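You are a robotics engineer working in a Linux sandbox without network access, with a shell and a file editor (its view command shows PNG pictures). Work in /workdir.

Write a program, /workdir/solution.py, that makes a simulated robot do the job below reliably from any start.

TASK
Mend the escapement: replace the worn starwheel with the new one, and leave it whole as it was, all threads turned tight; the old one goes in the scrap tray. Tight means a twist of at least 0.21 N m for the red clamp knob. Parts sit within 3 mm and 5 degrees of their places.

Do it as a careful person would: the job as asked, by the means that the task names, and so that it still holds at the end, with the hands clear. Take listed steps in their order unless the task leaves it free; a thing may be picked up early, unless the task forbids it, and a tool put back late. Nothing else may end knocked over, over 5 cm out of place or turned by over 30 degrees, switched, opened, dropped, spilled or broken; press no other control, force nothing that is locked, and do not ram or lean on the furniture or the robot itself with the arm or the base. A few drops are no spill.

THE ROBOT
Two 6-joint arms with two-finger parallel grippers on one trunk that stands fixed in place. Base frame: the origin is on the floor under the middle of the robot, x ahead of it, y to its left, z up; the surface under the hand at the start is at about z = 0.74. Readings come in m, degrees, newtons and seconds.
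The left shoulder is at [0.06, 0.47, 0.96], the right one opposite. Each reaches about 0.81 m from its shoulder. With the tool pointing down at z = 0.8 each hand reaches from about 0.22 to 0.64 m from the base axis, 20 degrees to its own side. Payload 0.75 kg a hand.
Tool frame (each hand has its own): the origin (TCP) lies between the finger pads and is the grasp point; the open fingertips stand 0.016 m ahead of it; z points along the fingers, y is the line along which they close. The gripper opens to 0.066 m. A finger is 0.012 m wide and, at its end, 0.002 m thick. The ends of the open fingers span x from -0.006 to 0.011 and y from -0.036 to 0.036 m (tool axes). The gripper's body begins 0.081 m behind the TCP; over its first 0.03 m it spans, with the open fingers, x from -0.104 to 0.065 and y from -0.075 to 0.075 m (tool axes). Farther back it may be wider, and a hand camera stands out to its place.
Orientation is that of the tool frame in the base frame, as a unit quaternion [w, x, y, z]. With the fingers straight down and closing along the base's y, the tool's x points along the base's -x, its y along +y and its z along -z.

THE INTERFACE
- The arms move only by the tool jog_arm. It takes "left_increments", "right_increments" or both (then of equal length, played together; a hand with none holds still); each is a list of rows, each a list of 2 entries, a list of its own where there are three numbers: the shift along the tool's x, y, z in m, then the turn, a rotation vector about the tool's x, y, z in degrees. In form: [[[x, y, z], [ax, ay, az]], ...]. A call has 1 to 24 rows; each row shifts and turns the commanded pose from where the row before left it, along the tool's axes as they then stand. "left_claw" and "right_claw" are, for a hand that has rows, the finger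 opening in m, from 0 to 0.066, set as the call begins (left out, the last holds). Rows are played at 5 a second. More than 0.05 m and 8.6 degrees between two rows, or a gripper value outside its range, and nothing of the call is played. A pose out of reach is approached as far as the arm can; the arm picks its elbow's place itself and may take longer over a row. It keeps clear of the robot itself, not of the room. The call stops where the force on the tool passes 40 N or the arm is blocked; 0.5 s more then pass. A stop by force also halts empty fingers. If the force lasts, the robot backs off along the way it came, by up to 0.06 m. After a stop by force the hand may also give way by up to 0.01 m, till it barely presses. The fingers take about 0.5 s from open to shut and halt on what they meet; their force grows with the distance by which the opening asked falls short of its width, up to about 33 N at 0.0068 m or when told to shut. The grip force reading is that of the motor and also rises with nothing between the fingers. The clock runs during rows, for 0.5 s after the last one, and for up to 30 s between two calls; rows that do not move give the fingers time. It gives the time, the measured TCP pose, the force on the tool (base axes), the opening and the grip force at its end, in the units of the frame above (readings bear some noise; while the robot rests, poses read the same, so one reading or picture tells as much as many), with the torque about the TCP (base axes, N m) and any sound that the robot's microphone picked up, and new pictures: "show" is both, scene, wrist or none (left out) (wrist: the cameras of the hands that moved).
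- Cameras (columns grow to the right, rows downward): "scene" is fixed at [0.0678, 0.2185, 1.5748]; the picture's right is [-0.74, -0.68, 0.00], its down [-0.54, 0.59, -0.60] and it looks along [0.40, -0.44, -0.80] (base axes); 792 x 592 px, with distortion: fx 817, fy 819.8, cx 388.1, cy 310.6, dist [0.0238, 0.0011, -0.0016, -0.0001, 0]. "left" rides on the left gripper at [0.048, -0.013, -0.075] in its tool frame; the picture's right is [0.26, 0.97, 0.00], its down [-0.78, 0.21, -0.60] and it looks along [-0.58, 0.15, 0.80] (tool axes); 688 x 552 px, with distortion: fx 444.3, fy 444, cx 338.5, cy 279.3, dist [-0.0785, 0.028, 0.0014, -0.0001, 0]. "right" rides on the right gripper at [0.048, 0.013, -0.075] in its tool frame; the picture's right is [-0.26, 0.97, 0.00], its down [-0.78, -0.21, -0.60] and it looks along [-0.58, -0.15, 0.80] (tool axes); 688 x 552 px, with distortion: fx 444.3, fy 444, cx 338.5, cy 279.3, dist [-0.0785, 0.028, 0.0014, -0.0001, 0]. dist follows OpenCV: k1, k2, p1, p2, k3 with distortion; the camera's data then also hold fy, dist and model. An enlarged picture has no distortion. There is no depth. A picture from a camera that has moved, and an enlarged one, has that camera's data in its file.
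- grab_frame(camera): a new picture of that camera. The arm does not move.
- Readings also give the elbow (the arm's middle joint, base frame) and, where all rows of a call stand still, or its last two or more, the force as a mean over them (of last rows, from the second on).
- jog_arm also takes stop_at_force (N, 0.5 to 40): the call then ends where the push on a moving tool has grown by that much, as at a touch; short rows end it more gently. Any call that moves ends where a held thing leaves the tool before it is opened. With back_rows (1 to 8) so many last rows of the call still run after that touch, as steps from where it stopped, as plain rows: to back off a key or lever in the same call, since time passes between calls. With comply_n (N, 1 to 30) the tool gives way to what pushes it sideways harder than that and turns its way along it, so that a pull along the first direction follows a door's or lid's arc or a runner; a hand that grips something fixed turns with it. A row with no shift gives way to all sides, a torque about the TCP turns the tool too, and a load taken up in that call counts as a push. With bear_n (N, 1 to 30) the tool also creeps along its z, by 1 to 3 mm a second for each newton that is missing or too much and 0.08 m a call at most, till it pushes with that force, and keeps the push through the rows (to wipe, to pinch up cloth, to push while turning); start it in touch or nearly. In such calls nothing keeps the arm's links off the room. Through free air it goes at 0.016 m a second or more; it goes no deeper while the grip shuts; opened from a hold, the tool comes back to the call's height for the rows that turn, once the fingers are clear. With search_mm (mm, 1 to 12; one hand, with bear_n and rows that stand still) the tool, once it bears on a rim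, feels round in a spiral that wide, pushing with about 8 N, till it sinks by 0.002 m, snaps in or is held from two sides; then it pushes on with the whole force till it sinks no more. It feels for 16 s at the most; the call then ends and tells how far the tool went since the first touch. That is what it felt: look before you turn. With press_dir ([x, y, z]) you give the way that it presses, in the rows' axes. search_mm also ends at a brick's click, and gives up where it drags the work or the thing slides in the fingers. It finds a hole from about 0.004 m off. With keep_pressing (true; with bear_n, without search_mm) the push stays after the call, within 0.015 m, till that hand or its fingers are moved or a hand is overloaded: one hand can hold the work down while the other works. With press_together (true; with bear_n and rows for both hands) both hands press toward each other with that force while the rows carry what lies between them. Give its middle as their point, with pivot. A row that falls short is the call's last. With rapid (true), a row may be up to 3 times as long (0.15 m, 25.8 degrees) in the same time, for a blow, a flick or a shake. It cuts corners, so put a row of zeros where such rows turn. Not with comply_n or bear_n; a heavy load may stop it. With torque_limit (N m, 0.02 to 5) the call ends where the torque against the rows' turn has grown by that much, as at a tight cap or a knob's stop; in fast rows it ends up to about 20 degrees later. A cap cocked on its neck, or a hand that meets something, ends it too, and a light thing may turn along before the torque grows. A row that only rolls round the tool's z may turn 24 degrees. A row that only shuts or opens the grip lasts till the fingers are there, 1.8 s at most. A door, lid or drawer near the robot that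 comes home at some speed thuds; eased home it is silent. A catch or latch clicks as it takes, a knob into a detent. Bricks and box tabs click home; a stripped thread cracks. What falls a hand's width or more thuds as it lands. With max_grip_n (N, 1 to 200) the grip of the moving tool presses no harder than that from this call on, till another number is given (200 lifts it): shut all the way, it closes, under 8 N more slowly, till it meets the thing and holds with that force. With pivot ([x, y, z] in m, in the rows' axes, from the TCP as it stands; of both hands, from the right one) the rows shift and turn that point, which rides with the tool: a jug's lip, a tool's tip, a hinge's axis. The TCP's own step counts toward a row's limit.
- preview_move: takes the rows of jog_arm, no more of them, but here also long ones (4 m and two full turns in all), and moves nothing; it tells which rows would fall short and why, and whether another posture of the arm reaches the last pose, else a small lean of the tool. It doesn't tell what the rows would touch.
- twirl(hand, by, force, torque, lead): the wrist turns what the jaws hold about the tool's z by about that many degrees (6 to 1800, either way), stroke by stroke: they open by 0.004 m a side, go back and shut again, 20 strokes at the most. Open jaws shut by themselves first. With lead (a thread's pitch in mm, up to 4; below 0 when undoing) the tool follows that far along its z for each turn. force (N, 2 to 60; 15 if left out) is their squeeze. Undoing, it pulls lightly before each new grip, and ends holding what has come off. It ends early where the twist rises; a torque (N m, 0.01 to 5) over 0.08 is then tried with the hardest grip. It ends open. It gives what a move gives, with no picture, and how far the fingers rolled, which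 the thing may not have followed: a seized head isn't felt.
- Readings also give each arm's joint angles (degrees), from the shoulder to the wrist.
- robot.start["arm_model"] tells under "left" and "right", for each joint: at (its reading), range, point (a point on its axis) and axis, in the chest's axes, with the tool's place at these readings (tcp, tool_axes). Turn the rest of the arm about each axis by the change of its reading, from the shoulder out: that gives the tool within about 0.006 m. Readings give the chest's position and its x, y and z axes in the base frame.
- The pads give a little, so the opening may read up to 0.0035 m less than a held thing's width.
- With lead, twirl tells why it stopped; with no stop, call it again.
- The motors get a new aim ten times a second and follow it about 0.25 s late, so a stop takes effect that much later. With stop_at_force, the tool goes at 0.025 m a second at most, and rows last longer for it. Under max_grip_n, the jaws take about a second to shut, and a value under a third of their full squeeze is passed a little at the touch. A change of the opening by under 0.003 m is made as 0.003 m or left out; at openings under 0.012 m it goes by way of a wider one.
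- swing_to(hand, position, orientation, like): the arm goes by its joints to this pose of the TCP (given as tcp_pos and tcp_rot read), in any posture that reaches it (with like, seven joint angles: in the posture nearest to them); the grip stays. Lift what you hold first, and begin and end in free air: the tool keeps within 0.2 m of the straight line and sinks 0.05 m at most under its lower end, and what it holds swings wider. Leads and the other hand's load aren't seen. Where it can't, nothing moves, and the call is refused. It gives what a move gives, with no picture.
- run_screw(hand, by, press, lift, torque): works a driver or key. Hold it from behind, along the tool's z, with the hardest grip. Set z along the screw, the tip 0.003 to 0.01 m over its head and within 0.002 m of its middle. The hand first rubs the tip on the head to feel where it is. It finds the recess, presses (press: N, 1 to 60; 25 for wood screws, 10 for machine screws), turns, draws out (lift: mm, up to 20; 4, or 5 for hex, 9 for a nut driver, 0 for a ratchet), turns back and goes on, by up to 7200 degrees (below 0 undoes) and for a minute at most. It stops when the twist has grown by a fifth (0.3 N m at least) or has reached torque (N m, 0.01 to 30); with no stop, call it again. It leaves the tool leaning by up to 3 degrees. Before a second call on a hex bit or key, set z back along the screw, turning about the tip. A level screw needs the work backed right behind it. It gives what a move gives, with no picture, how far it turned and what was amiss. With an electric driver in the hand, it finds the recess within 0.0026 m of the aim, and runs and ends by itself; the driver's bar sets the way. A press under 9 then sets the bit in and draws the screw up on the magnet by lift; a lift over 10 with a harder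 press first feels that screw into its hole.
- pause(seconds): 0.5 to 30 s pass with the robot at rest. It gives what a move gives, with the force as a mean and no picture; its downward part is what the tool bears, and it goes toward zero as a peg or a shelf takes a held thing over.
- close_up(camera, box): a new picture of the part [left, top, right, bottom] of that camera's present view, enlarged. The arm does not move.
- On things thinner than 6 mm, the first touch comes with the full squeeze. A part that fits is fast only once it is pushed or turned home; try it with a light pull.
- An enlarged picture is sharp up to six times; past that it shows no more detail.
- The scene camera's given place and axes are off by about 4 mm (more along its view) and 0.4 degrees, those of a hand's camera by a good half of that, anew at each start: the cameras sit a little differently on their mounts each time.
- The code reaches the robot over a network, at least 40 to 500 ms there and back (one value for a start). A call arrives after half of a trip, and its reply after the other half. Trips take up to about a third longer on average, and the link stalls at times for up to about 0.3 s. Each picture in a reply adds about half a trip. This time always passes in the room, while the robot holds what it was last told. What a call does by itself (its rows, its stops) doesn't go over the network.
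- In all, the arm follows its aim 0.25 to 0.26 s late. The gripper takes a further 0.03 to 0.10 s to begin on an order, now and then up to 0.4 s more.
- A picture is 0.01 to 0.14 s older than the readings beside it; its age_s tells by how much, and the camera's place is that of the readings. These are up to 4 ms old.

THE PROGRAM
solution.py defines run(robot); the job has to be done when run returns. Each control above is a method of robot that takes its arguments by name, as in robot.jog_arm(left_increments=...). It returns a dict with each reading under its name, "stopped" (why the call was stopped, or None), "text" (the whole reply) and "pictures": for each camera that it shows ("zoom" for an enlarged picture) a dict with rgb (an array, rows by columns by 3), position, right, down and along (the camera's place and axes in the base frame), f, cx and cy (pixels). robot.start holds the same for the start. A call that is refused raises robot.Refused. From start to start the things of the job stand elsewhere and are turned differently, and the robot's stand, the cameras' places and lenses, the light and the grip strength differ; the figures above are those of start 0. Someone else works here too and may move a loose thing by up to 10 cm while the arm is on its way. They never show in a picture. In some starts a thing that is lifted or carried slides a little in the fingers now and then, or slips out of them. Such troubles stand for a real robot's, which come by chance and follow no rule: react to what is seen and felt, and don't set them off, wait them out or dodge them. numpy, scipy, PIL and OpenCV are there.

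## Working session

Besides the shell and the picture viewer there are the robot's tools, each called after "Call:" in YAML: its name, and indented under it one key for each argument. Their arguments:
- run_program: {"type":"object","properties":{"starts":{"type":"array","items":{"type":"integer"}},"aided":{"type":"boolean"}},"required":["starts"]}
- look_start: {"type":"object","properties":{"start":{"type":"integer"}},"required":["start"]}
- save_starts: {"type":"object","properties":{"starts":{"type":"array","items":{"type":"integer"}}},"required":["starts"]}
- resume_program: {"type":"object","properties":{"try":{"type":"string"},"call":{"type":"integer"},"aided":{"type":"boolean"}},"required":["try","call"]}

Start 0 reads:
time: 0.0
left_tcp_pos: [0.3322, 0.1202, 1.0462]
left_tcp_rot: [-0.004, 0.002, 1.0, 0.006]
left_force: [-0.3, -0.4, -1.1]
left_wrist_torque: [0.02, 0.0, 0.0]
left_finger_gap: 0.066
left_grip_force: 0.1
left_joint angles: [52.1, 17.5, 0.0, 69.1, 0.0, 94.4, 51.9]
left_elbow: [0.1501, 0.354, 1.2281]
right_tcp_pos: [0.456, -0.292, 0.9993]
right_tcp_rot: [-0.006, -0.001, 1.0, -0.004]
right_force: [0.5, -0.9, -0.1]
right_wrist_torque: [0.0, -0.02, -0.01]
right_finger_gap: 0.066
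right_grip_force: 0.1
right_joint angles: [24.3, 15.8, 0.0, 80.6, -0.1, 84.4, 24.1]
right_elbow: [0.187, -0.4128, 1.2319]
chest position: [-0.0, -0.0, 0.9602]
chest axes: [[1.0, 0.0, 0.0], [0.0, 1.0, 0.0], [0.0, 0.0, 1.0]]
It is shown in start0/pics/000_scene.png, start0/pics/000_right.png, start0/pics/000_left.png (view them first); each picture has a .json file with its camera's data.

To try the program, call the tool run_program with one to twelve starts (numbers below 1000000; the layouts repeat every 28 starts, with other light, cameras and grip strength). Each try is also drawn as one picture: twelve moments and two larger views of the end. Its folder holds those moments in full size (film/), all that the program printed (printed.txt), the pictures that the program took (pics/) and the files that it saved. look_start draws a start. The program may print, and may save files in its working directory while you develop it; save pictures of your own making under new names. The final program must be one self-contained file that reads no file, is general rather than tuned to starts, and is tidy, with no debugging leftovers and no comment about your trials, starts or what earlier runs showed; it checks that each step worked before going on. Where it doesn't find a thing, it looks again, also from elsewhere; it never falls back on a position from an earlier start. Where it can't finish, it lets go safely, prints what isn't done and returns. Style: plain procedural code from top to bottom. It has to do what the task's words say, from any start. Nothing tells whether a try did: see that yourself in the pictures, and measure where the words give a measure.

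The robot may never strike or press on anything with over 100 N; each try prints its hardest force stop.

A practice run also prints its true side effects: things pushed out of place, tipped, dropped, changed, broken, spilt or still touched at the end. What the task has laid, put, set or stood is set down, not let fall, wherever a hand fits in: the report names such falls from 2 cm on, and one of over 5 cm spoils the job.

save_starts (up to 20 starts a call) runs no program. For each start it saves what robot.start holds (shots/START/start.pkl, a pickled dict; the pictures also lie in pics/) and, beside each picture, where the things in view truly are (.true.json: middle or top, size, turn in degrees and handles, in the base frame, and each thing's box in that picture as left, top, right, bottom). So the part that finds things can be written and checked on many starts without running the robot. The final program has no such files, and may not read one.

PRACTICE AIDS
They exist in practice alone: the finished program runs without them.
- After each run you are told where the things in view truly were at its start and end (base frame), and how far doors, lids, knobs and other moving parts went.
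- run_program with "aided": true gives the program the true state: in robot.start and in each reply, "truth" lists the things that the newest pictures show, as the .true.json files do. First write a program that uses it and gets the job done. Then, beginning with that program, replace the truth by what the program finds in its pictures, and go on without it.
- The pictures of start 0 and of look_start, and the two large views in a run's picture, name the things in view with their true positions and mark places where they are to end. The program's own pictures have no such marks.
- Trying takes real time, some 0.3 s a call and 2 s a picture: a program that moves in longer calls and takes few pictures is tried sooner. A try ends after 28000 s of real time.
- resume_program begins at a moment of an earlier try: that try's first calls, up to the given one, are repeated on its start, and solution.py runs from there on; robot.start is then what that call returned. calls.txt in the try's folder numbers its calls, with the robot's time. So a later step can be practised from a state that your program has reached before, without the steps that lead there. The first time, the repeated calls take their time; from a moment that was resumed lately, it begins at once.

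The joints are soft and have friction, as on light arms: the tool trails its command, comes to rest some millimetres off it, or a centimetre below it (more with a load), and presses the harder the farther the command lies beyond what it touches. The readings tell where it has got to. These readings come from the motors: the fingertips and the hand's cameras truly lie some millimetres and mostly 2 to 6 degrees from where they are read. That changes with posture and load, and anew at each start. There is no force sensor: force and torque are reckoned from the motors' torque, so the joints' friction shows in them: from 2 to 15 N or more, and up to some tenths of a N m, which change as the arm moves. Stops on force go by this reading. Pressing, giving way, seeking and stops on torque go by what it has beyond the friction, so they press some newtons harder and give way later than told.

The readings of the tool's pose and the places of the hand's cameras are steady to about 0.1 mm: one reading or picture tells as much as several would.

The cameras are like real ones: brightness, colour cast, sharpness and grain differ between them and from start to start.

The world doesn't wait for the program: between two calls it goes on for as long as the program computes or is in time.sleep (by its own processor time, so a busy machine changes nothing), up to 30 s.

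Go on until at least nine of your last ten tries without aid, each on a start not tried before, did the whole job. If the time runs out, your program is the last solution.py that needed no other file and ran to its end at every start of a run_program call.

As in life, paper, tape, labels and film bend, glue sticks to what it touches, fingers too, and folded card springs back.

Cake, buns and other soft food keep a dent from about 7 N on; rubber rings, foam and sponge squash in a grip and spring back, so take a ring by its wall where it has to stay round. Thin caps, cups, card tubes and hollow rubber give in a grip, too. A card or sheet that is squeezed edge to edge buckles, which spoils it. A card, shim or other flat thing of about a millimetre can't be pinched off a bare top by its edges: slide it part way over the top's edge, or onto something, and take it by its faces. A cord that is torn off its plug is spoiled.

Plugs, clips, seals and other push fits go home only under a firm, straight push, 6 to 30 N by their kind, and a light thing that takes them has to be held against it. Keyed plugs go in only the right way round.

```bash
cd /workdir && ls -laR . | head -50 && cat start0/pics/*.json; nproc; free -g; python3 -c "import cv2, numpy, scipy; print(cv2.__version__, numpy.__version__, scipy.__version__)"
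```

```text
.:
total 16
drwxr-xr-x  4 agent agent 4096 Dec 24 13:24 .
drwxr-xr-x 22 root  root  4096 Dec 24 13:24 ..
drwxr-xr-x  2 agent agent 4096 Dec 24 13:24 pics
drwxr-xr-x  3 agent agent 4096 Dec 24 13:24 start0

./pics:
total 8
drwxr-xr-x 2 agent agent 4096 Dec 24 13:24 .
drwxr-xr-x 4 agent agent 4096 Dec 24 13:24 ..

./start0:
total 12
drwxr-xr-x 3 agent agent 4096 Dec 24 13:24 .
drwxr-xr-x 4 agent agent 4096 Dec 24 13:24 ..
drwxr-xr-x 2 agent agent 4096 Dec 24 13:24 pics

./start0/pics:
total 1576
drwxr-xr-x 2 agent agent   4096 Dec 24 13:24 .
drwxr-xr-x 3 agent agent   4096 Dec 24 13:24 ..
-rw-r--r-- 1 agent agent    275 Jan  1  1970 000_left.json
-rw-r--r-- 1 agent agent 495384 Jan  1  1970 000_left.png
-rw-r--r-- 1 agent agent    279 Jan  1  1970 000_right.json
-rw-r--r-- 1 agent agent 432093 Jan  1  1970 000_right.png
-rw-r--r-- 1 agent agent    278 Jan  1  1970 000_scene.json
-rw-r--r-- 1 agent agent 659735 Jan  1  1970 000_scene.png
{"position": [0.2853, 0.1074, 1.1224], "right": [-0.2544, 0.967, 0.0152], "down": [0.7816, 0.1963, 0.5921], "along": [0.5695, 0.1626, -0.8058], "f": 444.3, "cx": 338.5, "cy": 279.3, "fy": 444.0, "dist": [-0.0785, 0.028, 0.0014, -0.0001, 0], "model": "radial", "age_s": 0.045}{"position": [0.4096, -0.2789, 1.0748], "right": [0.2528, 0.9675, -0.0105], "down": [0.7832, -0.1982, 0.5894], "along": [0.5681, -0.1573, -0.8078], "f": 444.3, "cx": 338.5, "cy": 279.3, "fy": 444.0, "dist": [-0.0785, 0.028, 0.0014, -0.0001, 0], "model": "radial", "age_s": 0.042}{"position": [0.0678, 0.2185, 1.5748], "right": [-0.7365, -0.6764, 0.0], "down": [-0.5433, 0.5916, -0.5957], "along": [0.4029, -0.4387, -0.8032], "f": 817.0, "cx": 388.1, "cy": 310.6, "fy": 819.8, "dist": [0.0238, 0.0011, -0.0016, -0.0001, 0], "model": "radial", "age_s": 0.104}2
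               total        used        free      shared  buff/cache   available
Mem:               3           0           3           0           0           3
Swap:              0           0           0
4.12.0 2.3.5 1.16.1
```

View /workdir/start0/pics/000_scene.png

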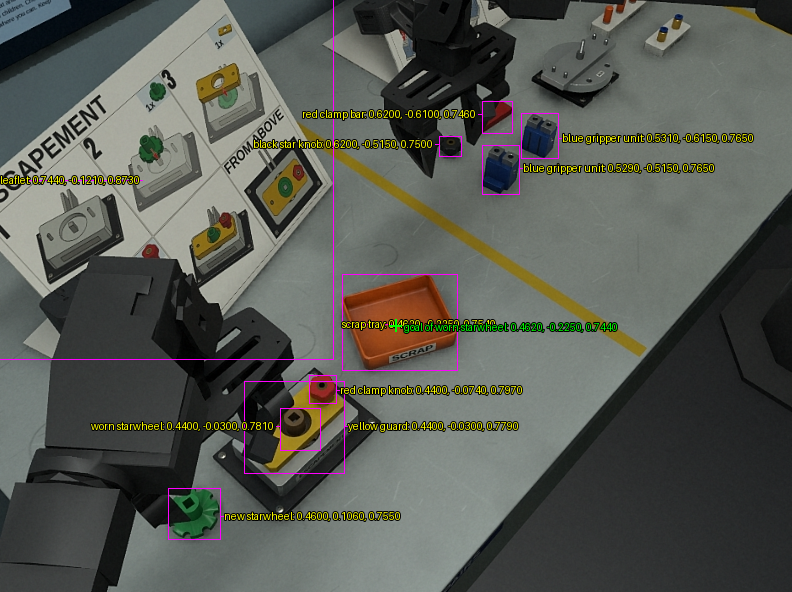

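View /workdir/start0/pics/000_right.png

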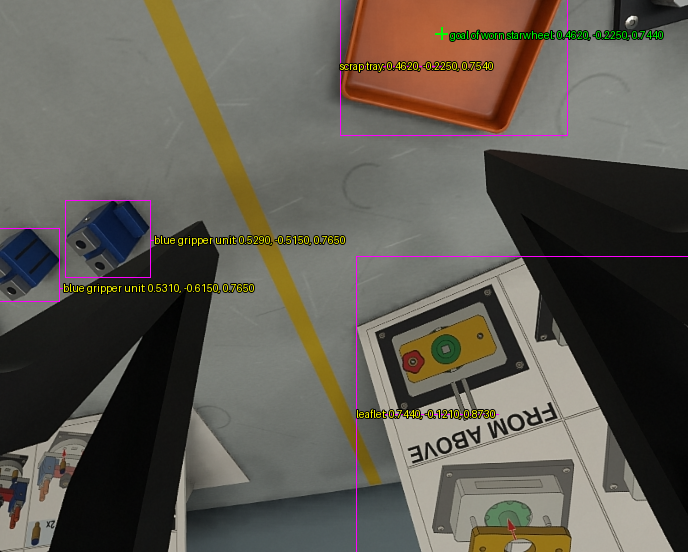

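View /workdir/start0/pics/000_left.png

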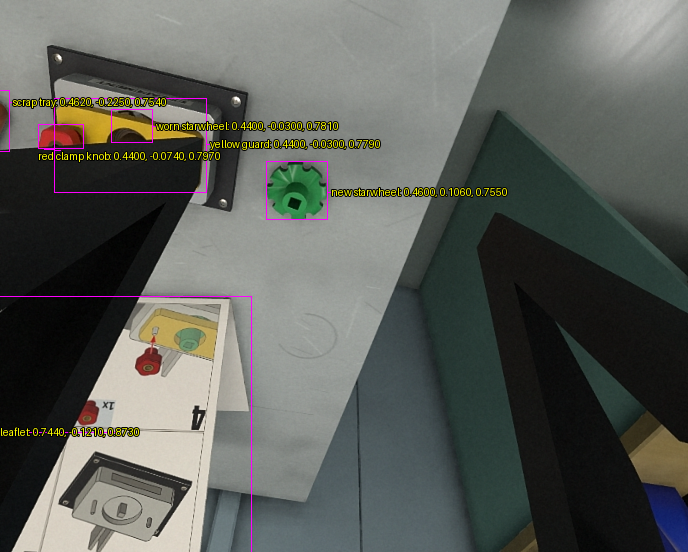

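Call:
save_starts:
  starts: [0,1,2,3,4,5,6,7,8,9,10,11,12,13]

```text
shots/0: start.pkl, pics/000_scene.true.json, pics/000_right.true.json, pics/000_left.true.json
shots/1: start.pkl, pics/000_scene.true.json, pics/000_right.true.json, pics/000_left.true.json
shots/2: start.pkl, pics/000_scene.true.json, pics/000_right.true.json, pics/000_left.true.json
shots/3: start.pkl, pics/000_scene.true.json, pics/000_right.true.json, pics/000_left.true.json
shots/4: start.pkl, pics/000_scene.true.json, pics/000_right.true.json, pics/000_left.true.json
shots/5: start.pkl, pics/000_scene.true.json, pics/000_right.true.json, pics/000_left.true.json
shots/6: start.pkl, pics/000_scene.true.json, pics/000_right.true.json, pics/000_left.true.json
shots/7: start.pkl, pics/000_scene.true.json, pics/000_right.true.json, pics/000_left.true.json
shots/8: start.pkl, pics/000_scene.true.json, pics/000_right.true.json, pics/000_left.true.json
shots/9: start.pkl, pics/000_scene.true.json, pics/000_right.true.json, pics/000_left.true.json
shots/10: start.pkl, pics/000_scene.true.json, pics/000_right.true.json, pics/000_left.true.json
shots/11: start.pkl, pics/000_scene.true.json, pics/000_right.true.json, pics/000_left.true.json
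shots/12: start.pkl, pics/000_scene.true.json, pics/000_right.true.json, pics/000_left.true.json
shots/13: start.pkl, pics/000_scene.true.json, pics/000_right.true.json, pics/000_left.true.json
```

```bash
cd /workdir && ls -R shots/0 && cat shots/0/pics/000_scene.true.json && python3 -c "
import pickle
d=pickle.load(open('shots/0/start.pkl','rb'))
for k,v in d.items():
    if k=='pictures':
        for c,p in v.items(): print(c,{a:(b if a!='rgb' else b.shape) for a,b in p.items()})
    else: print(k,v)
"
```

```text
shots/0:
pics
start.pkl

shots/0/pics:
000_left.json
000_left.png
000_left.true.json
000_right.json
000_right.png
000_right.true.json
000_scene.json
000_scene.png
000_scene.true.json
{"time_s": 0.0, "things": [{"name": "new starwheel", "centre": [0.46, 0.106, 0.755], "size": [0.055, 0.055, 0.03], "yaw": -98.0, "tilt": 0, "foot_top_z": [0.74, 0.77], "box": [168, 488, 220, 539]}, {"name": "yellow guard", "centre": [0.44, -0.03, 0.779], "size": [0.112, 0.05, 0.011], "yaw": -90.0, "tilt": 0, "foot_top_z": [0.774, 0.785], "box": [244, 381, 344, 473]}, {"name": "red clamp knob", "centre": [0.44, -0.074, 0.797], "size": [0.029, 0.029, 0.024], "yaw": -90.0, "tilt": 0, "foot_top_z": [0.785, 0.809], "box": [309, 375, 336, 403]}, {"name": "worn starwheel", "centre": [0.44, -0.03, 0.781], "size": [0.055, 0.055, 0.03], "yaw": -90.0, "tilt": 0, "foot_top_z": [0.766, 0.796], "box": [280, 408, 320, 450]}, {"name": "scrap", "top": [0.462, -0.225, 0.744], "size": [0.114, 0.094], "yaw": -118.0}, {"name": "scrap tray", "centre": [0.462, -0.225, 0.754], "size": [0.12, 0.1, 0.028], "yaw": -118.0, "tilt": 0, "foot_top_z": [0.74, 0.768], "box": [342, 274, 457, 370]}, {"name": "blue gripper unit", "centre": [0.529, -0.515, 0.765], "size": [0.041, 0.04, 0.05], "yaw": 98.0, "tilt":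 0, "foot_top_z": [0.74, 0.79], "box": [482, 145, 519, 194]}, {"name": "black star knob", "centre": [0.62, -0.515, 0.75], "size": [0.03, 0.03, 0.02], "yaw": -90.0, "tilt": 0, "foot_top_z": [0.74, 0.76], "box": [439, 136, 461, 156]}, {"name": "leaflet", "centre": [0.744, -0.121, 0.873], "size": [0.42, 0.193, 0.265], "yaw": -76.0, "tilt": 0, "foot_top_z": [0.74, 1.005], "box": [-33, -4, 333, 359]}, {"name": "blue gripper unit", "centre": [0.531, -0.615, 0.765], "size": [0.041, 0.04, 0.05], "yaw": -82.0, "tilt": 0, "foot_top_z": [0.74, 0.79], "box": [521, 113, 558, 158]}, {"name": "red clamp bar", "centre": [0.62, -0.61, 0.746], "size": [0.078, 0.024, 0.011], "yaw": -95.0, "tilt": 0, "foot_top_z": [0.74, 0.751], "box": [482, 101, 512, 133]}]}stopped None
text time: 0.0
left_tcp_pos: [0.3322, 0.1202, 1.0462]
left_tcp_rot: [-0.004, 0.002, 1.0, 0.006]
left_force: [-0.3, -0.4, -1.1]
left_wrist_torque: [0.02, 0.0, 0.0]
left_finger_gap: 0.066
left_grip_force: 0.1
left_joint angles: [52.1, 17.5, 0.0, 69.1, 0.0, 94.4, 51.9]
left_elbow: [0.1501, 0.354, 1.2281]
right_tcp_pos: [0.456, -0.292, 0.9993]
right_tcp_rot: [-0.006, -0.001, 1.0, -0.004]
right_force: [0.5, -0.9, -0.1]
right_wrist_torque: [0.0, -0.02, -0.01]
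right_finger_gap: 0.066
right_grip_force: 0.1
right_joint angles: [24.3, 15.8, 0.0, 80.6, -0.1, 84.4, 24.1]
right_elbow: [0.187, -0.4128, 1.2319]
chest position: [-0.0, -0.0, 0.9602]
chest axes: [[1.0, 0.0, 0.0], [0.0, 1.0, 0.0], [0.0, 0.0, 1.0]]
time 0.0
left_tcp_pos [0.3322, 0.1202, 1.0462]
left_tcp_rot [-0.004, 0.002, 1.0, 0.006]
left_force [-0.3, -0.4, -1.1]
left_wrist_torque [0.02, 0.0, 0.0]
left_finger_gap 0.066
left_grip_force 0.1
left_joint angles [52.1, 17.5, 0.0, 69.1, 0.0, 94.4, 51.9]
left_elbow [0.1501, 0.354, 1.2281]
right_tcp_pos [0.456, -0.292, 0.9993]
right_tcp_rot [-0.006, -0.001, 1.0, -0.004]
right_force [0.5, -0.9, -0.1]
right_wrist_torque [0.0, -0.02, -0.01]
right_finger_gap 0.066
right_grip_force 0.1
right_joint angles [24.3, 15.8, 0.0, 80.6, -0.1, 84.4, 24.1]
right_elbow [0.187, -0.4128, 1.2319]
chest position [-0.0, -0.0, 0.9602]
chest axes [[1.0, 0.0, 0.0], [0.0, 1.0, 0.0], [0.0, 0.0, 1.0]]
scene {'position': array([0.0678, 0.2185, 1.5748]), 'right': array([-0.7365, -0.6764,  0.    ]), 'down': array([-0.5433,  0.5916, -0.5957]), 'along': array([ 0.4029, -0.4387, -0.8032]), 'f': 817.0, 'cx': 388.1, 'cy': 310.6, 'fy': 819.8, 'dist': array([ 0.0238,  0.0011, -0.0016, -0.0001,  0.    ]), 'model': 'radial', 'age_s': 0.104, 'rgb': (592, 792, 3)}
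right {'position': array([ 0.4096, -0.2789,  1.0748]), 'right': array([ 0.2528,  0.9675, -0.0105]), 'down': array([ 0.7832, -0.1982,  0.5894]), 'along': array([ 0.5681, -0.1573, -0.8078]), 'f': 444.3, 'cx': 338.5, 'cy': 279.3, 'fy': 444.0, 'dist': array([-0.0785,  0.028 ,  0.0014, -0.0001,  0.    ]), 'model': 'radial', 'age_s': 0.042, 'rgb': (552, 688, 3)}
left {'position': array([0.2853, 0.1074, 1.1224]), 'right': array([-0.2544,  0.967 ,  0.0152]), 'down': array([0.7816, 0.1963, 0.5921]), 'along': array([ 0.5695,  0.1626, -0.8058]), 'f': 444.3, 'cx': 338.5, 'cy': 279.3, 'fy': 444.0, 'dist': array([-0.0785,  0.028 ,  0.0014, -0.0001,  0.    ]), 'model': 'radial', 'age_s': 0.045, 'rgb': (552, 688, 3)}
arm_model {'left': {'at': [52.13, 17.51, 0.0, 69.08, 0.01, 94.36, 51.91], 'range': [[-175.0, 175.0], [-104.0, 70.0], [0.0, 0.0], [2.0, 178.0], [-175.0, 175.0], [-105.0, 126.0], [-175.0, 175.0]], 'point': [[0.06, 0.47, -0.048], [0.06, 0.47, 0.0], [0.06, 0.47, 0.0], [0.1503, 0.3539, 0.2682], [0.2729, 0.1963, 0.28], [0.3341, 0.1175, 0.286], [0.3331, 0.1189, 0.1813]], 'axis': [[0.0, 0.0, -1.0], [0.7894, 0.6139, 0.0], [0.0, 0.0, 0.0], [0.7894, 0.6139, 0.0], [-0.6129, 0.788, -0.0594], [0.7894, 0.6139, -0.0001], [0.0103, -0.0131, 0.9999]], 'slides': [False, False, False, False, False, False, False], 'tcp': [0.3322, 0.1201, 0.0863], 'tool_axes': [[-1.0, 0.0029, 0.0096], [0.003, 0.9999, 0.013], [-0.0095, 0.0131, -0.9999]]}, 'right': {'at': [24.28, 15.79, 0.0, 80.62, -0.13, 84.43, 24.13], 'range': [[-175.0, 175.0], [-104.0, 70.0], [0.0, 0.0], [2.0, 178.0], [-175.0, 175.0], [-105.0, 126.0], [-175.0, 175.0]], 'point': [[0.06, -0.47, -0.048], [0.06, -0.47, 0.0], [0.06, -0.47, 0.0], [0.1867, -0.4129, 0.2725], [0.3678, -0.3311, 0.2501], [0.4584, -0.2902, 0.239], [0.4571, -0.2911, 0.1342]],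 'axis': [[0.0, 0.0, 1.0], [-0.4113, 0.9115, 0.0], [0.0, 0.0, 0.0], [-0.4113, 0.9115, 0.0], [0.9058, 0.4087, -0.1117], [-0.4115, 0.9114, -0.0023], [-0.0125, -0.0081, -0.9999]], 'slides': [False, False, False, False, False, False, False], 'tcp': [0.456, -0.2919, 0.0392], 'tool_axes': [[-0.9999, -0.002, 0.0117], [-0.0021, 1.0, -0.0081], [-0.0117, -0.0081, -0.9999]]}}
```

Call:
save_starts:
  starts: [14,15,16,17,18,19,20,21,22,23,24,25,26,27]

```text
shots/14: start.pkl, pics/000_scene.true.json, pics/000_right.true.json, pics/000_left.true.json
shots/15: start.pkl, pics/000_scene.true.json, pics/000_right.true.json, pics/000_left.true.json
shots/16: start.pkl, pics/000_scene.true.json, pics/000_right.true.json, pics/000_left.true.json
shots/17: start.pkl, pics/000_scene.true.json, pics/000_right.true.json, pics/000_left.true.json
shots/18: start.pkl, pics/000_scene.true.json, pics/000_right.true.json, pics/000_left.true.json
shots/19: start.pkl, pics/000_scene.true.json, pics/000_right.true.json, pics/000_left.true.json
shots/20: start.pkl, pics/000_scene.true.json, pics/000_right.true.json, pics/000_left.true.json
shots/21: start.pkl, pics/000_scene.true.json, pics/000_right.true.json, pics/000_left.true.json
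shots/22: start.pkl, pics/000_scene.true.json, pics/000_right.true.json, pics/000_left.true.json
shots/23: start.pkl, pics/000_scene.true.json, pics/000_right.true.json, pics/000_left.true.json
shots/24: start.pkl, pics/000_scene.true.json, pics/000_right.true.json, pics/000_left.true.json
shots/25: start.pkl, pics/000_scene.true.json, pics/000_right.true.json, pics/000_left.true.json
shots/26: start.pkl, pics/000_scene.true.json, pics/000_right.true.json, pics/000_left.true.json
shots/27: start.pkl, pics/000_scene.true.json, pics/000_right.true.json, pics/000_left.true.json
```

```bash
cd /workdir && python3 -c "
import json,pickle
for s in range(28):
    th={}
    for c in ['scene','left','right']:
        for t in json.load(open(f'shots/{s}/pics/000_{c}.true.json'))['things']:
            th.setdefault(t['name'],t)
    d=pickle.load(open(f'shots/{s}/start.pkl','rb'))
    print(s, 'L',d['left_tcp_pos'],'R',d['right_tcp_pos'], 'cam',d['pictures']['scene']['position'], d['chest position'])
    for n in ['new starwheel','worn starwheel','yellow guard','red clamp knob','scrap tray','leaflet']:
        t=th.get(n)
        print('    ',n, None if t is None else (t['centre'],t['size'],t['yaw']))
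    print('     others',[ (n,t.get('centre')) for n,t in th.items() if n not in ['new starwheel','worn starwheel','yellow guard','red clamp knob','scrap tray','leaflet','scrap']])
"
python3 -c "
from PIL import Image
for k in range(3):
    W=Image.new('RGB',(528*3,395*4))
    for i in range(12):
        s=k*12+i
        if s<28:
            W.paste(Image.open(f'/workdir/shots/{s}/pics/000_scene.png').resize((528,395)),((i%3)*528,(i//3)*395))
    W.save(f'/tmp/m{k}.png')
"
```

```text
0 L [0.3322, 0.1202, 1.0462] R [0.456, -0.292, 0.9993] cam [0.0678 0.2185 1.5748] [-0.0, -0.0, 0.9602]
     new starwheel ([0.46, 0.106, 0.755], [0.055, 0.055, 0.03], -98.0)
     worn starwheel ([0.44, -0.03, 0.781], [0.055, 0.055, 0.03], -90.0)
     yellow guard ([0.44, -0.03, 0.779], [0.112, 0.05, 0.011], -90.0)
     red clamp knob ([0.44, -0.074, 0.797], [0.029, 0.029, 0.024], -90.0)
     scrap tray ([0.462, -0.225, 0.754], [0.12, 0.1, 0.028], -118.0)
     leaflet ([0.744, -0.121, 0.873], [0.42, 0.193, 0.265], -76.0)
     others [('blue gripper unit', [0.529, -0.515, 0.765]), ('black star knob', [0.62, -0.515, 0.75]), ('red clamp bar', [0.62, -0.61, 0.746])]
1 L [0.3327, 0.1185, 1.0325] R [0.322, -0.1444, 1.0495] cam [-0.2591 -0.7166  1.7843] [-0.0001, -0.0, 0.9602]
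     new starwheel ([0.228, 0.185, 0.755], [0.055, 0.055, 0.03], 125.0)
     worn starwheel ([0.39, 0.02, 0.781], [0.055, 0.055, 0.03], -90.0)
     yellow guard ([0.39, 0.02, 0.779], [0.112, 0.05, 0.011], -90.0)
     red clamp knob ([0.39, -0.024, 0.797], [0.029, 0.029, 0.024], -90.0)
     scrap tray ([0.462, -0.189, 0.754], [0.12, 0.1, 0.028], -111.0)
     leaflet ([0.683, -0.144, 0.873], [0.42, 0.193, 0.265], -91.0)
     others []
2 L [0.342, 0.085, 0.9698] R [0.3839, -0.315, 1.0609] cam [ 0.1226 -0.7432  1.3324] [0.0001, 0.0002, 0.96]
     new starwheel ([0.47, 0.09, 0.755], [0.055, 0.055, 0.03], -20.0)
     worn starwheel ([0.44, -0.08, 0.781], [0.055, 0.055, 0.03], -90.0)
     yellow guard ([0.44, -0.08, 0.779], [0.112, 0.05, 0.011], -90.0)
     red clamp knob ([0.44, -0.124, 0.797], [0.029, 0.029, 0.024], -90.0)
     scrap tray ([0.496, -0.322, 0.754], [0.12, 0.1, 0.028], -129.0)
     leaflet None
     others []
3 L [0.2801, 0.0695, 1.0655] R [0.3886, -0.2669, 1.0583] cam [-0.2026 -0.5216  1.9087] [0.0001, 0.0, 0.9599]
     new starwheel ([0.234, 0.065, 0.755], [0.055, 0.055, 0.03], -160.0)
     worn starwheel ([0.39, -0.03, 0.781], [0.055, 0.055, 0.03], -90.0)
     yellow guard ([0.39, -0.03, 0.779], [0.112, 0.05, 0.011], -90.0)
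     red clamp knob ([0.39, -0.074, 0.797], [0.029, 0.029, 0.024], -90.0)
     scrap tray ([0.374, -0.21, 0.754], [0.12, 0.1, 0.028], -108.0)
     leaflet None
     others [('blue gripper unit', [0.479, -0.515, 0.765]), ('black star knob', [0.57, -0.515, 0.75])]
4 L [0.3455, 0.0684, 0.9693] R [0.3415, -0.2401, 0.993] cam [ 0.1476 -0.626   1.4563] [-0.0001, -0.0001, 0.96]
     new starwheel ([0.408, 0.091, 0.755], [0.055, 0.055, 0.03], -76.0)
     worn starwheel ([0.39, -0.08, 0.781], [0.055, 0.055, 0.03], -90.0)
     yellow guard ([0.39, -0.08, 0.779], [0.112, 0.05, 0.011], -90.0)
     red clamp knob ([0.39, -0.124, 0.797], [0.029, 0.029, 0.024], -90.0)
     scrap tray ([0.381, -0.271, 0.754], [0.12, 0.1, 0.028], -62.0)
     leaflet ([0.694, -0.14, 0.873], [0.42, 0.193, 0.265], -92.0)
     others [('blue gripper unit', [0.479, -0.565, 0.765])]
5 L [0.3099, 0.1688, 1.064] R [0.3171, -0.1556, 1.0615] cam [-0.1975  0.3059  1.363 ] [-0.0, 0.0, 0.9602]
     new starwheel ([0.385, 0.174, 0.755], [0.055, 0.055, 0.03], 128.0)
     worn starwheel ([0.44, 0.02, 0.781], [0.055, 0.055, 0.03], -90.0)
     yellow guard ([0.44, 0.02, 0.779], [0.112, 0.05, 0.011], -90.0)
     red clamp knob ([0.44, -0.024, 0.797], [0.029, 0.029, 0.024], -90.0)
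     scrap tray ([0.497, -0.174, 0.754], [0.12, 0.1, 0.028], -82.0)
     leaflet None
     others []
6 L [0.2736, 0.0936, 1.0841] R [0.3804, -0.1691, 0.9708] cam [0.1621 0.5201 1.4712] [-0.0, -0.0001, 0.9598]
     new starwheel ([0.279, 0.078, 0.755], [0.055, 0.055, 0.03], -25.0)
     worn starwheel ([0.44, 0.02, 0.781], [0.055, 0.055, 0.03], -90.0)
     yellow guard ([0.44, 0.02, 0.779], [0.112, 0.05, 0.011], -90.0)
     red clamp knob ([0.44, -0.024, 0.797], [0.029, 0.029, 0.024], -90.0)
     scrap tray ([0.516, -0.191, 0.754], [0.12, 0.1, 0.028], -79.0)
     leaflet ([0.734, -0.14, 0.873], [0.42, 0.193, 0.265], -100.0)
     others [('blue gripper unit', [0.529, -0.465, 0.765]), ('black star knob', [0.62, -0.465, 0.75])]
7 L [0.3191, 0.1518, 1.0513] R [0.31, -0.1687, 1.0505] cam [0.1885 0.5749 1.4381] [0.0001, -0.0002, 0.9601]
     new starwheel ([0.277, 0.152, 0.755], [0.055, 0.055, 0.03], -173.0)
     worn starwheel ([0.39, 0.02, 0.781], [0.055, 0.055, 0.03], -90.0)
     yellow guard ([0.39, 0.02, 0.779], [0.112, 0.05, 0.011], -90.0)
     red clamp knob ([0.39, -0.024, 0.797], [0.029, 0.029, 0.024], -90.0)
     scrap tray ([0.417, -0.195, 0.754], [0.12, 0.1, 0.028], 155.0)
     leaflet ([0.629, -0.016, 0.873], [0.42, 0.193, 0.265], -95.0)
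     others []
8 L [0.3307, 0.2561, 1.0909] R [0.3375, -0.0997, 1.016] cam [ 0.3712 -0.628   1.368 ] [0.0, -0.0, 0.9599]
     new starwheel ([0.457, 0.286, 0.755], [0.055, 0.055, 0.03], 156.0)
     worn starwheel ([0.49, 0.12, 0.781], [0.055, 0.055, 0.03], -90.0)
     yellow guard ([0.49, 0.12, 0.779], [0.112, 0.05, 0.011], -90.0)
     red clamp knob ([0.49, 0.076, 0.797], [0.029, 0.029, 0.024], -90.0)
     scrap tray ([0.556, -0.119, 0.754], [0.12, 0.1, 0.028], -83.0)
     leaflet None
     others [('blue gripper unit', [0.579, -0.365, 0.765])]
9 L [0.3508, 0.2912, 1.0992] R [0.3459, -0.0665, 0.9694] cam [-0.1696  0.5257  1.3238] [-0.0, -0.0001, 0.9598]
     new starwheel ([0.405, 0.264, 0.755], [0.055, 0.055, 0.03], -126.0)
     worn starwheel ([0.39, 0.12, 0.781], [0.055, 0.055, 0.03], -90.0)
     yellow guard ([0.39, 0.12, 0.779], [0.112, 0.05, 0.011], -90.0)
     red clamp knob ([0.39, 0.076, 0.797], [0.029, 0.029, 0.024], -90.0)
     scrap tray ([0.511, -0.072, 0.754], [0.12, 0.1, 0.028], -92.0)
     leaflet ([0.692, -0.011, 0.873], [0.42, 0.193, 0.265], -86.0)
     others [('blue gripper unit', [0.479, -0.365, 0.765]), ('black star knob', [0.57, -0.365, 0.75])]
10 L [0.3282, 0.1287, 1.0408] R [0.3155, -0.1589, 1.0845] cam [-0.1177 -0.4337  1.404 ] [0.0001, -0.0001, 0.9602]
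     new starwheel ([0.397, 0.203, 0.755], [0.055, 0.055, 0.03], 132.0)
     worn starwheel ([0.39, 0.02, 0.781], [0.055, 0.055, 0.03], -90.0)
     yellow guard ([0.39, 0.02, 0.779], [0.112, 0.05, 0.011], -90.0)
     red clamp knob ([0.39, -0.024, 0.797], [0.029, 0.029, 0.024], -90.0)
     scrap tray ([0.435, -0.208, 0.754], [0.12, 0.1, 0.028], -63.0)
     leaflet ([0.691, 0.037, 0.873], [0.42, 0.193, 0.265], -97.0)
     others []
11 L [0.3387, 0.0971, 1.019] R [0.3449, -0.2354, 1.0813] cam [ 0.1326 -0.9436  1.644 ] [0.0001, -0.0002, 0.96]
     new starwheel ([0.454, 0.121, 0.755], [0.055, 0.055, 0.03], -143.0)
     worn starwheel ([0.44, -0.03, 0.781], [0.055, 0.055, 0.03], -90.0)
     yellow guard ([0.44, -0.03, 0.779], [0.112, 0.05, 0.011], -90.0)
     red clamp knob ([0.44, -0.074, 0.797], [0.029, 0.029, 0.024], -90.0)
     scrap tray ([0.433, -0.22, 0.754], [0.12, 0.1, 0.028], -120.0)
     leaflet None
     others []
12 L [0.3455, 0.0658, 0.9698] R [0.3008, -0.1855, 1.0982] cam [ 0.2741 -0.553   1.5486] [-0.0001, 0.0001, 0.9599]
     new starwheel ([0.298, -0.095, 0.755], [0.055, 0.055, 0.03], -138.0)
     worn starwheel ([0.39, 0.02, 0.781], [0.055, 0.055, 0.03], -90.0)
     yellow guard ([0.39, 0.02, 0.779], [0.112, 0.05, 0.011], -90.0)
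     red clamp knob ([0.39, -0.024, 0.797], [0.029, 0.029, 0.024], -90.0)
     scrap tray ([0.494, -0.165, 0.754], [0.12, 0.1, 0.028], -91.0)
     leaflet ([0.711, -0.022, 0.873], [0.42, 0.193, 0.265], -84.0)
     others []
13 L [0.3523, 0.225, 1.0674] R [0.3463, -0.0641, 1.0182] cam [0.3205 0.5947 1.546 ] [-0.0001, -0.0, 0.96]
     new starwheel ([0.382, 0.275, 0.755], [0.055, 0.055, 0.03], -41.0)
     worn starwheel ([0.49, 0.12, 0.781], [0.055, 0.055, 0.03], -90.0)
     yellow guard ([0.49, 0.12, 0.779], [0.112, 0.05, 0.011], -90.0)
     red clamp knob ([0.49, 0.076, 0.797], [0.029, 0.029, 0.024], -90.0)
     scrap tray ([0.554, -0.096, 0.754], [0.12, 0.1, 0.028], -84.0)
     leaflet None
     others []
14 L [0.3745, 0.1842, 1.0097] R [0.2593, -0.1274, 1.093] cam [-0.1471  0.4708  1.8911] [-0.0, -0.0001, 0.9599]
     new starwheel ([0.306, 0.097, 0.755], [0.055, 0.055, 0.03], -126.0)
     worn starwheel ([0.39, 0.02, 0.781], [0.055, 0.055, 0.03], -90.0)
     yellow guard ([0.39, 0.02, 0.779], [0.112, 0.05, 0.011], -90.0)
     red clamp knob ([0.39, -0.024, 0.797], [0.029, 0.029, 0.024], -90.0)
     scrap tray ([0.524, -0.153, 0.754], [0.12, 0.1, 0.028], -72.0)
     leaflet None
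     others []
15 L [0.3446, 0.2365, 1.0669] R [0.3503, -0.037, 1.0105] cam [-0.0998  0.6053  1.8516] [-0.0001, -0.0001, 0.96]
     new starwheel ([0.403, 0.314, 0.755], [0.055, 0.055, 0.03], 50.0)
     worn starwheel ([0.39, 0.12, 0.781], [0.055, 0.055, 0.03], -90.0)
     yellow guard ([0.39, 0.12, 0.779], [0.112, 0.05, 0.011], -90.0)
     red clamp knob ([0.39, 0.076, 0.797], [0.029, 0.029, 0.024], -90.0)
     scrap tray ([0.402, -0.078, 0.754], [0.12, 0.1, 0.028], 10.0)
     leaflet ([0.672, 0.053, 0.873], [0.42, 0.193, 0.265], -81.0)
     others [('blue gripper unit', [0.479, -0.365, 0.765])]
16 L [0.2617, 0.123, 1.0682] R [0.3426, -0.0835, 1.0049] cam [0.2488 0.9105 1.6496] [-0.0, 0.0001, 0.9599]
     new starwheel ([0.51, 0.25, 0.755], [0.055, 0.055, 0.03], 35.0)
     worn starwheel ([0.44, 0.07, 0.781], [0.055, 0.055, 0.03], -90.0)
     yellow guard ([0.44, 0.07, 0.779], [0.112, 0.05, 0.011], -90.0)
     red clamp knob ([0.44, 0.026, 0.797], [0.029, 0.029, 0.024], -90.0)
     scrap tray ([0.498, -0.157, 0.754], [0.12, 0.1, 0.028], -78.0)
     leaflet None
     others [('blue gripper unit', [0.529, -0.415, 0.765])]
17 L [0.3149, 0.1593, 1.0658] R [0.2675, -0.1077, 1.0842] cam [0.1328 0.6655 1.3159] [0.0002, -0.0, 0.9601]
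     new starwheel ([0.292, -0.052, 0.755], [0.055, 0.055, 0.03], 155.0)
     worn starwheel ([0.34, 0.07, 0.781], [0.055, 0.055, 0.03], -90.0)
     yellow guard ([0.34, 0.07, 0.779], [0.112, 0.05, 0.011], -90.0)
     red clamp knob ([0.34, 0.026, 0.797], [0.029, 0.029, 0.024], -90.0)
     scrap tray ([0.453, -0.097, 0.754], [0.12, 0.1, 0.028], -62.0)
     leaflet None
     others []
18 L [0.2874, 0.022, 1.0517] R [0.3416, -0.2395, 1.095] cam [ 0.1745 -0.8959  1.3468] [0.0001, 0.0, 0.9598]
     new starwheel ([0.277, -0.016, 0.755], [0.055, 0.055, 0.03], -132.0)
     worn starwheel ([0.44, -0.08, 0.781], [0.055, 0.055, 0.03], -90.0)
     yellow guard ([0.44, -0.08, 0.779], [0.112, 0.05, 0.011], -90.0)
     red clamp knob ([0.44, -0.124, 0.797], [0.029, 0.029, 0.024], -90.0)
     scrap tray ([0.52, -0.266, 0.754], [0.12, 0.1, 0.028], -111.0)
     leaflet None
     others []
19 L [0.3439, 0.0758, 0.9704] R [0.3161, -0.157, 1.0311] cam [ 0.3013 -0.7092  1.4224] [0.0, -0.0001, 0.96]
     new starwheel ([0.375, 0.105, 0.755], [0.055, 0.055, 0.03], 65.0)
     worn starwheel ([0.44, -0.03, 0.781], [0.055, 0.055, 0.03], -90.0)
     yellow guard ([0.44, -0.03, 0.779], [0.112, 0.05, 0.011], -90.0)
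     red clamp knob ([0.44, -0.074, 0.797], [0.029, 0.029, 0.024], -90.0)
     scrap tray ([0.468, -0.224, 0.754], [0.12, 0.1, 0.028], -66.0)
     leaflet None
     others []
20 L [0.2729, 0.0958, 1.0609] R [0.3755, -0.1816, 1.0109] cam [0.2643 0.868  1.5842] [0.0001, 0.0001, 0.96]
     new starwheel ([0.478, 0.131, 0.755], [0.055, 0.055, 0.03], -14.0)
     worn starwheel ([0.44, -0.03, 0.781], [0.055, 0.055, 0.03], -90.0)
     yellow guard ([0.44, -0.03, 0.779], [0.112, 0.05, 0.011], -90.0)
     red clamp knob ([0.44, -0.074, 0.797], [0.029, 0.029, 0.024], -90.0)
     scrap tray ([0.429, -0.25, 0.754], [0.12, 0.1, 0.028], -94.0)
     leaflet ([0.758, -0.047, 0.873], [0.42, 0.193, 0.265], -106.0)
     others [('blue gripper unit', [0.529, -0.515, 0.765])]
21 L [0.3935, 0.1361, 0.9705] R [0.3151, -0.1598, 1.1011] cam [0.3892 0.627  1.4592] [0.0001, 0.0, 0.9598]
     new starwheel ([0.268, 0.122, 0.755], [0.055, 0.055, 0.03], -83.0)
     worn starwheel ([0.44, 0.02, 0.781], [0.055, 0.055, 0.03], -90.0)
     yellow guard ([0.44, 0.02, 0.779], [0.112, 0.05, 0.011], -90.0)
     red clamp knob ([0.44, -0.024, 0.797], [0.029, 0.029, 0.024], -90.0)
     scrap tray ([0.416, -0.206, 0.754], [0.12, 0.1, 0.028], -50.0)
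     leaflet ([0.747, -0.026, 0.873], [0.42, 0.193, 0.265], -104.0)
     others []
22 L [0.3308, 0.1235, 1.0052] R [0.2594, -0.127, 1.1005] cam [ 0.1773 -0.7967  1.3469] [-0.0001, 0.0001, 0.9601]
     new starwheel ([0.301, 0.142, 0.755], [0.055, 0.055, 0.03], -74.0)
     worn starwheel ([0.44, -0.03, 0.781], [0.055, 0.055, 0.03], -90.0)
     yellow guard ([0.44, -0.03, 0.779], [0.112, 0.05, 0.011], -90.0)
     red clamp knob ([0.44, -0.074, 0.797], [0.029, 0.029, 0.024], -90.0)
     scrap tray None
     leaflet None
     others []
23 L [0.3585, 0.2141, 1.0109] R [0.3396, -0.0921, 1.013] cam [0.1089 0.7001 1.356 ] [-0.0001, 0.0, 0.9601]
     new starwheel ([0.285, 0.152, 0.755], [0.055, 0.055, 0.03], 157.0)
     worn starwheel ([0.44, 0.12, 0.781], [0.055, 0.055, 0.03], -90.0)
     yellow guard ([0.44, 0.12, 0.779], [0.112, 0.05, 0.011], -90.0)
     red clamp knob ([0.44, 0.076, 0.797], [0.029, 0.029, 0.024], -90.0)
     scrap tray ([0.457, -0.082, 0.754], [0.12, 0.1, 0.028], -122.0)
     leaflet None
     others [('blue gripper unit', [0.529, -0.365, 0.765])]
24 L [0.3357, 0.1091, 1.0453] R [0.366, -0.2009, 1.0217] cam [ 0.0409 -0.6823  1.3134] [0.0, 0.0001, 0.9601]
     new starwheel ([0.432, 0.117, 0.755], [0.055, 0.055, 0.03], 150.0)
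     worn starwheel ([0.34, -0.03, 0.781], [0.055, 0.055, 0.03], -90.0)
     yellow guard ([0.34, -0.03, 0.779], [0.112, 0.05, 0.011], -90.0)
     red clamp knob ([0.34, -0.074, 0.797], [0.029, 0.029, 0.024], -90.0)
     scrap tray ([0.342, -0.261, 0.754], [0.12, 0.1, 0.028], -65.0)
     leaflet ([0.658, -0.162, 0.873], [0.42, 0.193, 0.265], -100.0)
     others [('blue gripper unit', [0.429, -0.515, 0.765])]
25 L [0.2743, 0.0882, 1.0594] R [0.3093, -0.1701, 1.0638] cam [-0.1121  1.1497  1.8402] [0.0001, 0.0001, 0.9601]
     new starwheel ([0.246, 0.109, 0.755], [0.055, 0.055, 0.03], -126.0)
     worn starwheel ([0.34, 0.02, 0.781], [0.055, 0.055, 0.03], -90.0)
     yellow guard ([0.34, 0.02, 0.779], [0.112, 0.05, 0.011], -90.0)
     red clamp knob ([0.34, -0.024, 0.797], [0.029, 0.029, 0.024], -90.0)
     scrap tray ([0.434, -0.184, 0.754], [0.12, 0.1, 0.028], -80.0)
     leaflet ([0.646, -0.096, 0.873], [0.42, 0.193, 0.265], -101.0)
     others [('blue gripper unit', [0.429, -0.465, 0.765])]
26 L [0.2732, 0.0935, 1.0702] R [0.3119, -0.1654, 1.1011] cam [-0.1025 -1.002   2.1331] [0.0001, 0.0001, 0.96]
     new starwheel ([0.357, 0.146, 0.755], [0.055, 0.055, 0.03], 87.0)
     worn starwheel ([0.34, -0.03, 0.781], [0.055, 0.055, 0.03], -90.0)
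     yellow guard ([0.34, -0.03, 0.779], [0.112, 0.05, 0.011], -90.0)
     red clamp knob ([0.34, -0.074, 0.797], [0.029, 0.029, 0.024], -90.0)
     scrap tray ([0.37, -0.219, 0.754], [0.12, 0.1, 0.028], -77.0)
     leaflet ([0.627, -0.178, 0.873], [0.42, 0.193, 0.265], -82.0)
     others []
27 L [0.3302, 0.1238, 1.0236] R [0.2973, -0.19, 1.1016] cam [ 0.3242 -0.5895  1.4795] [0.0001, 0.0, 0.9602]
     new starwheel ([0.551, 0.062, 0.755], [0.055, 0.055, 0.03], 156.0)
     worn starwheel ([0.44, -0.03, 0.781], [0.055, 0.055, 0.03], -90.0)
     yellow guard ([0.44, -0.03, 0.779], [0.112, 0.05, 0.011], -90.0)
     red clamp knob ([0.44, -0.074, 0.797], [0.029, 0.029, 0.024], -90.0)
     scrap tray ([0.5, -0.207, 0.754], [0.12, 0.1, 0.028], -61.0)
     leaflet None
     others []
```

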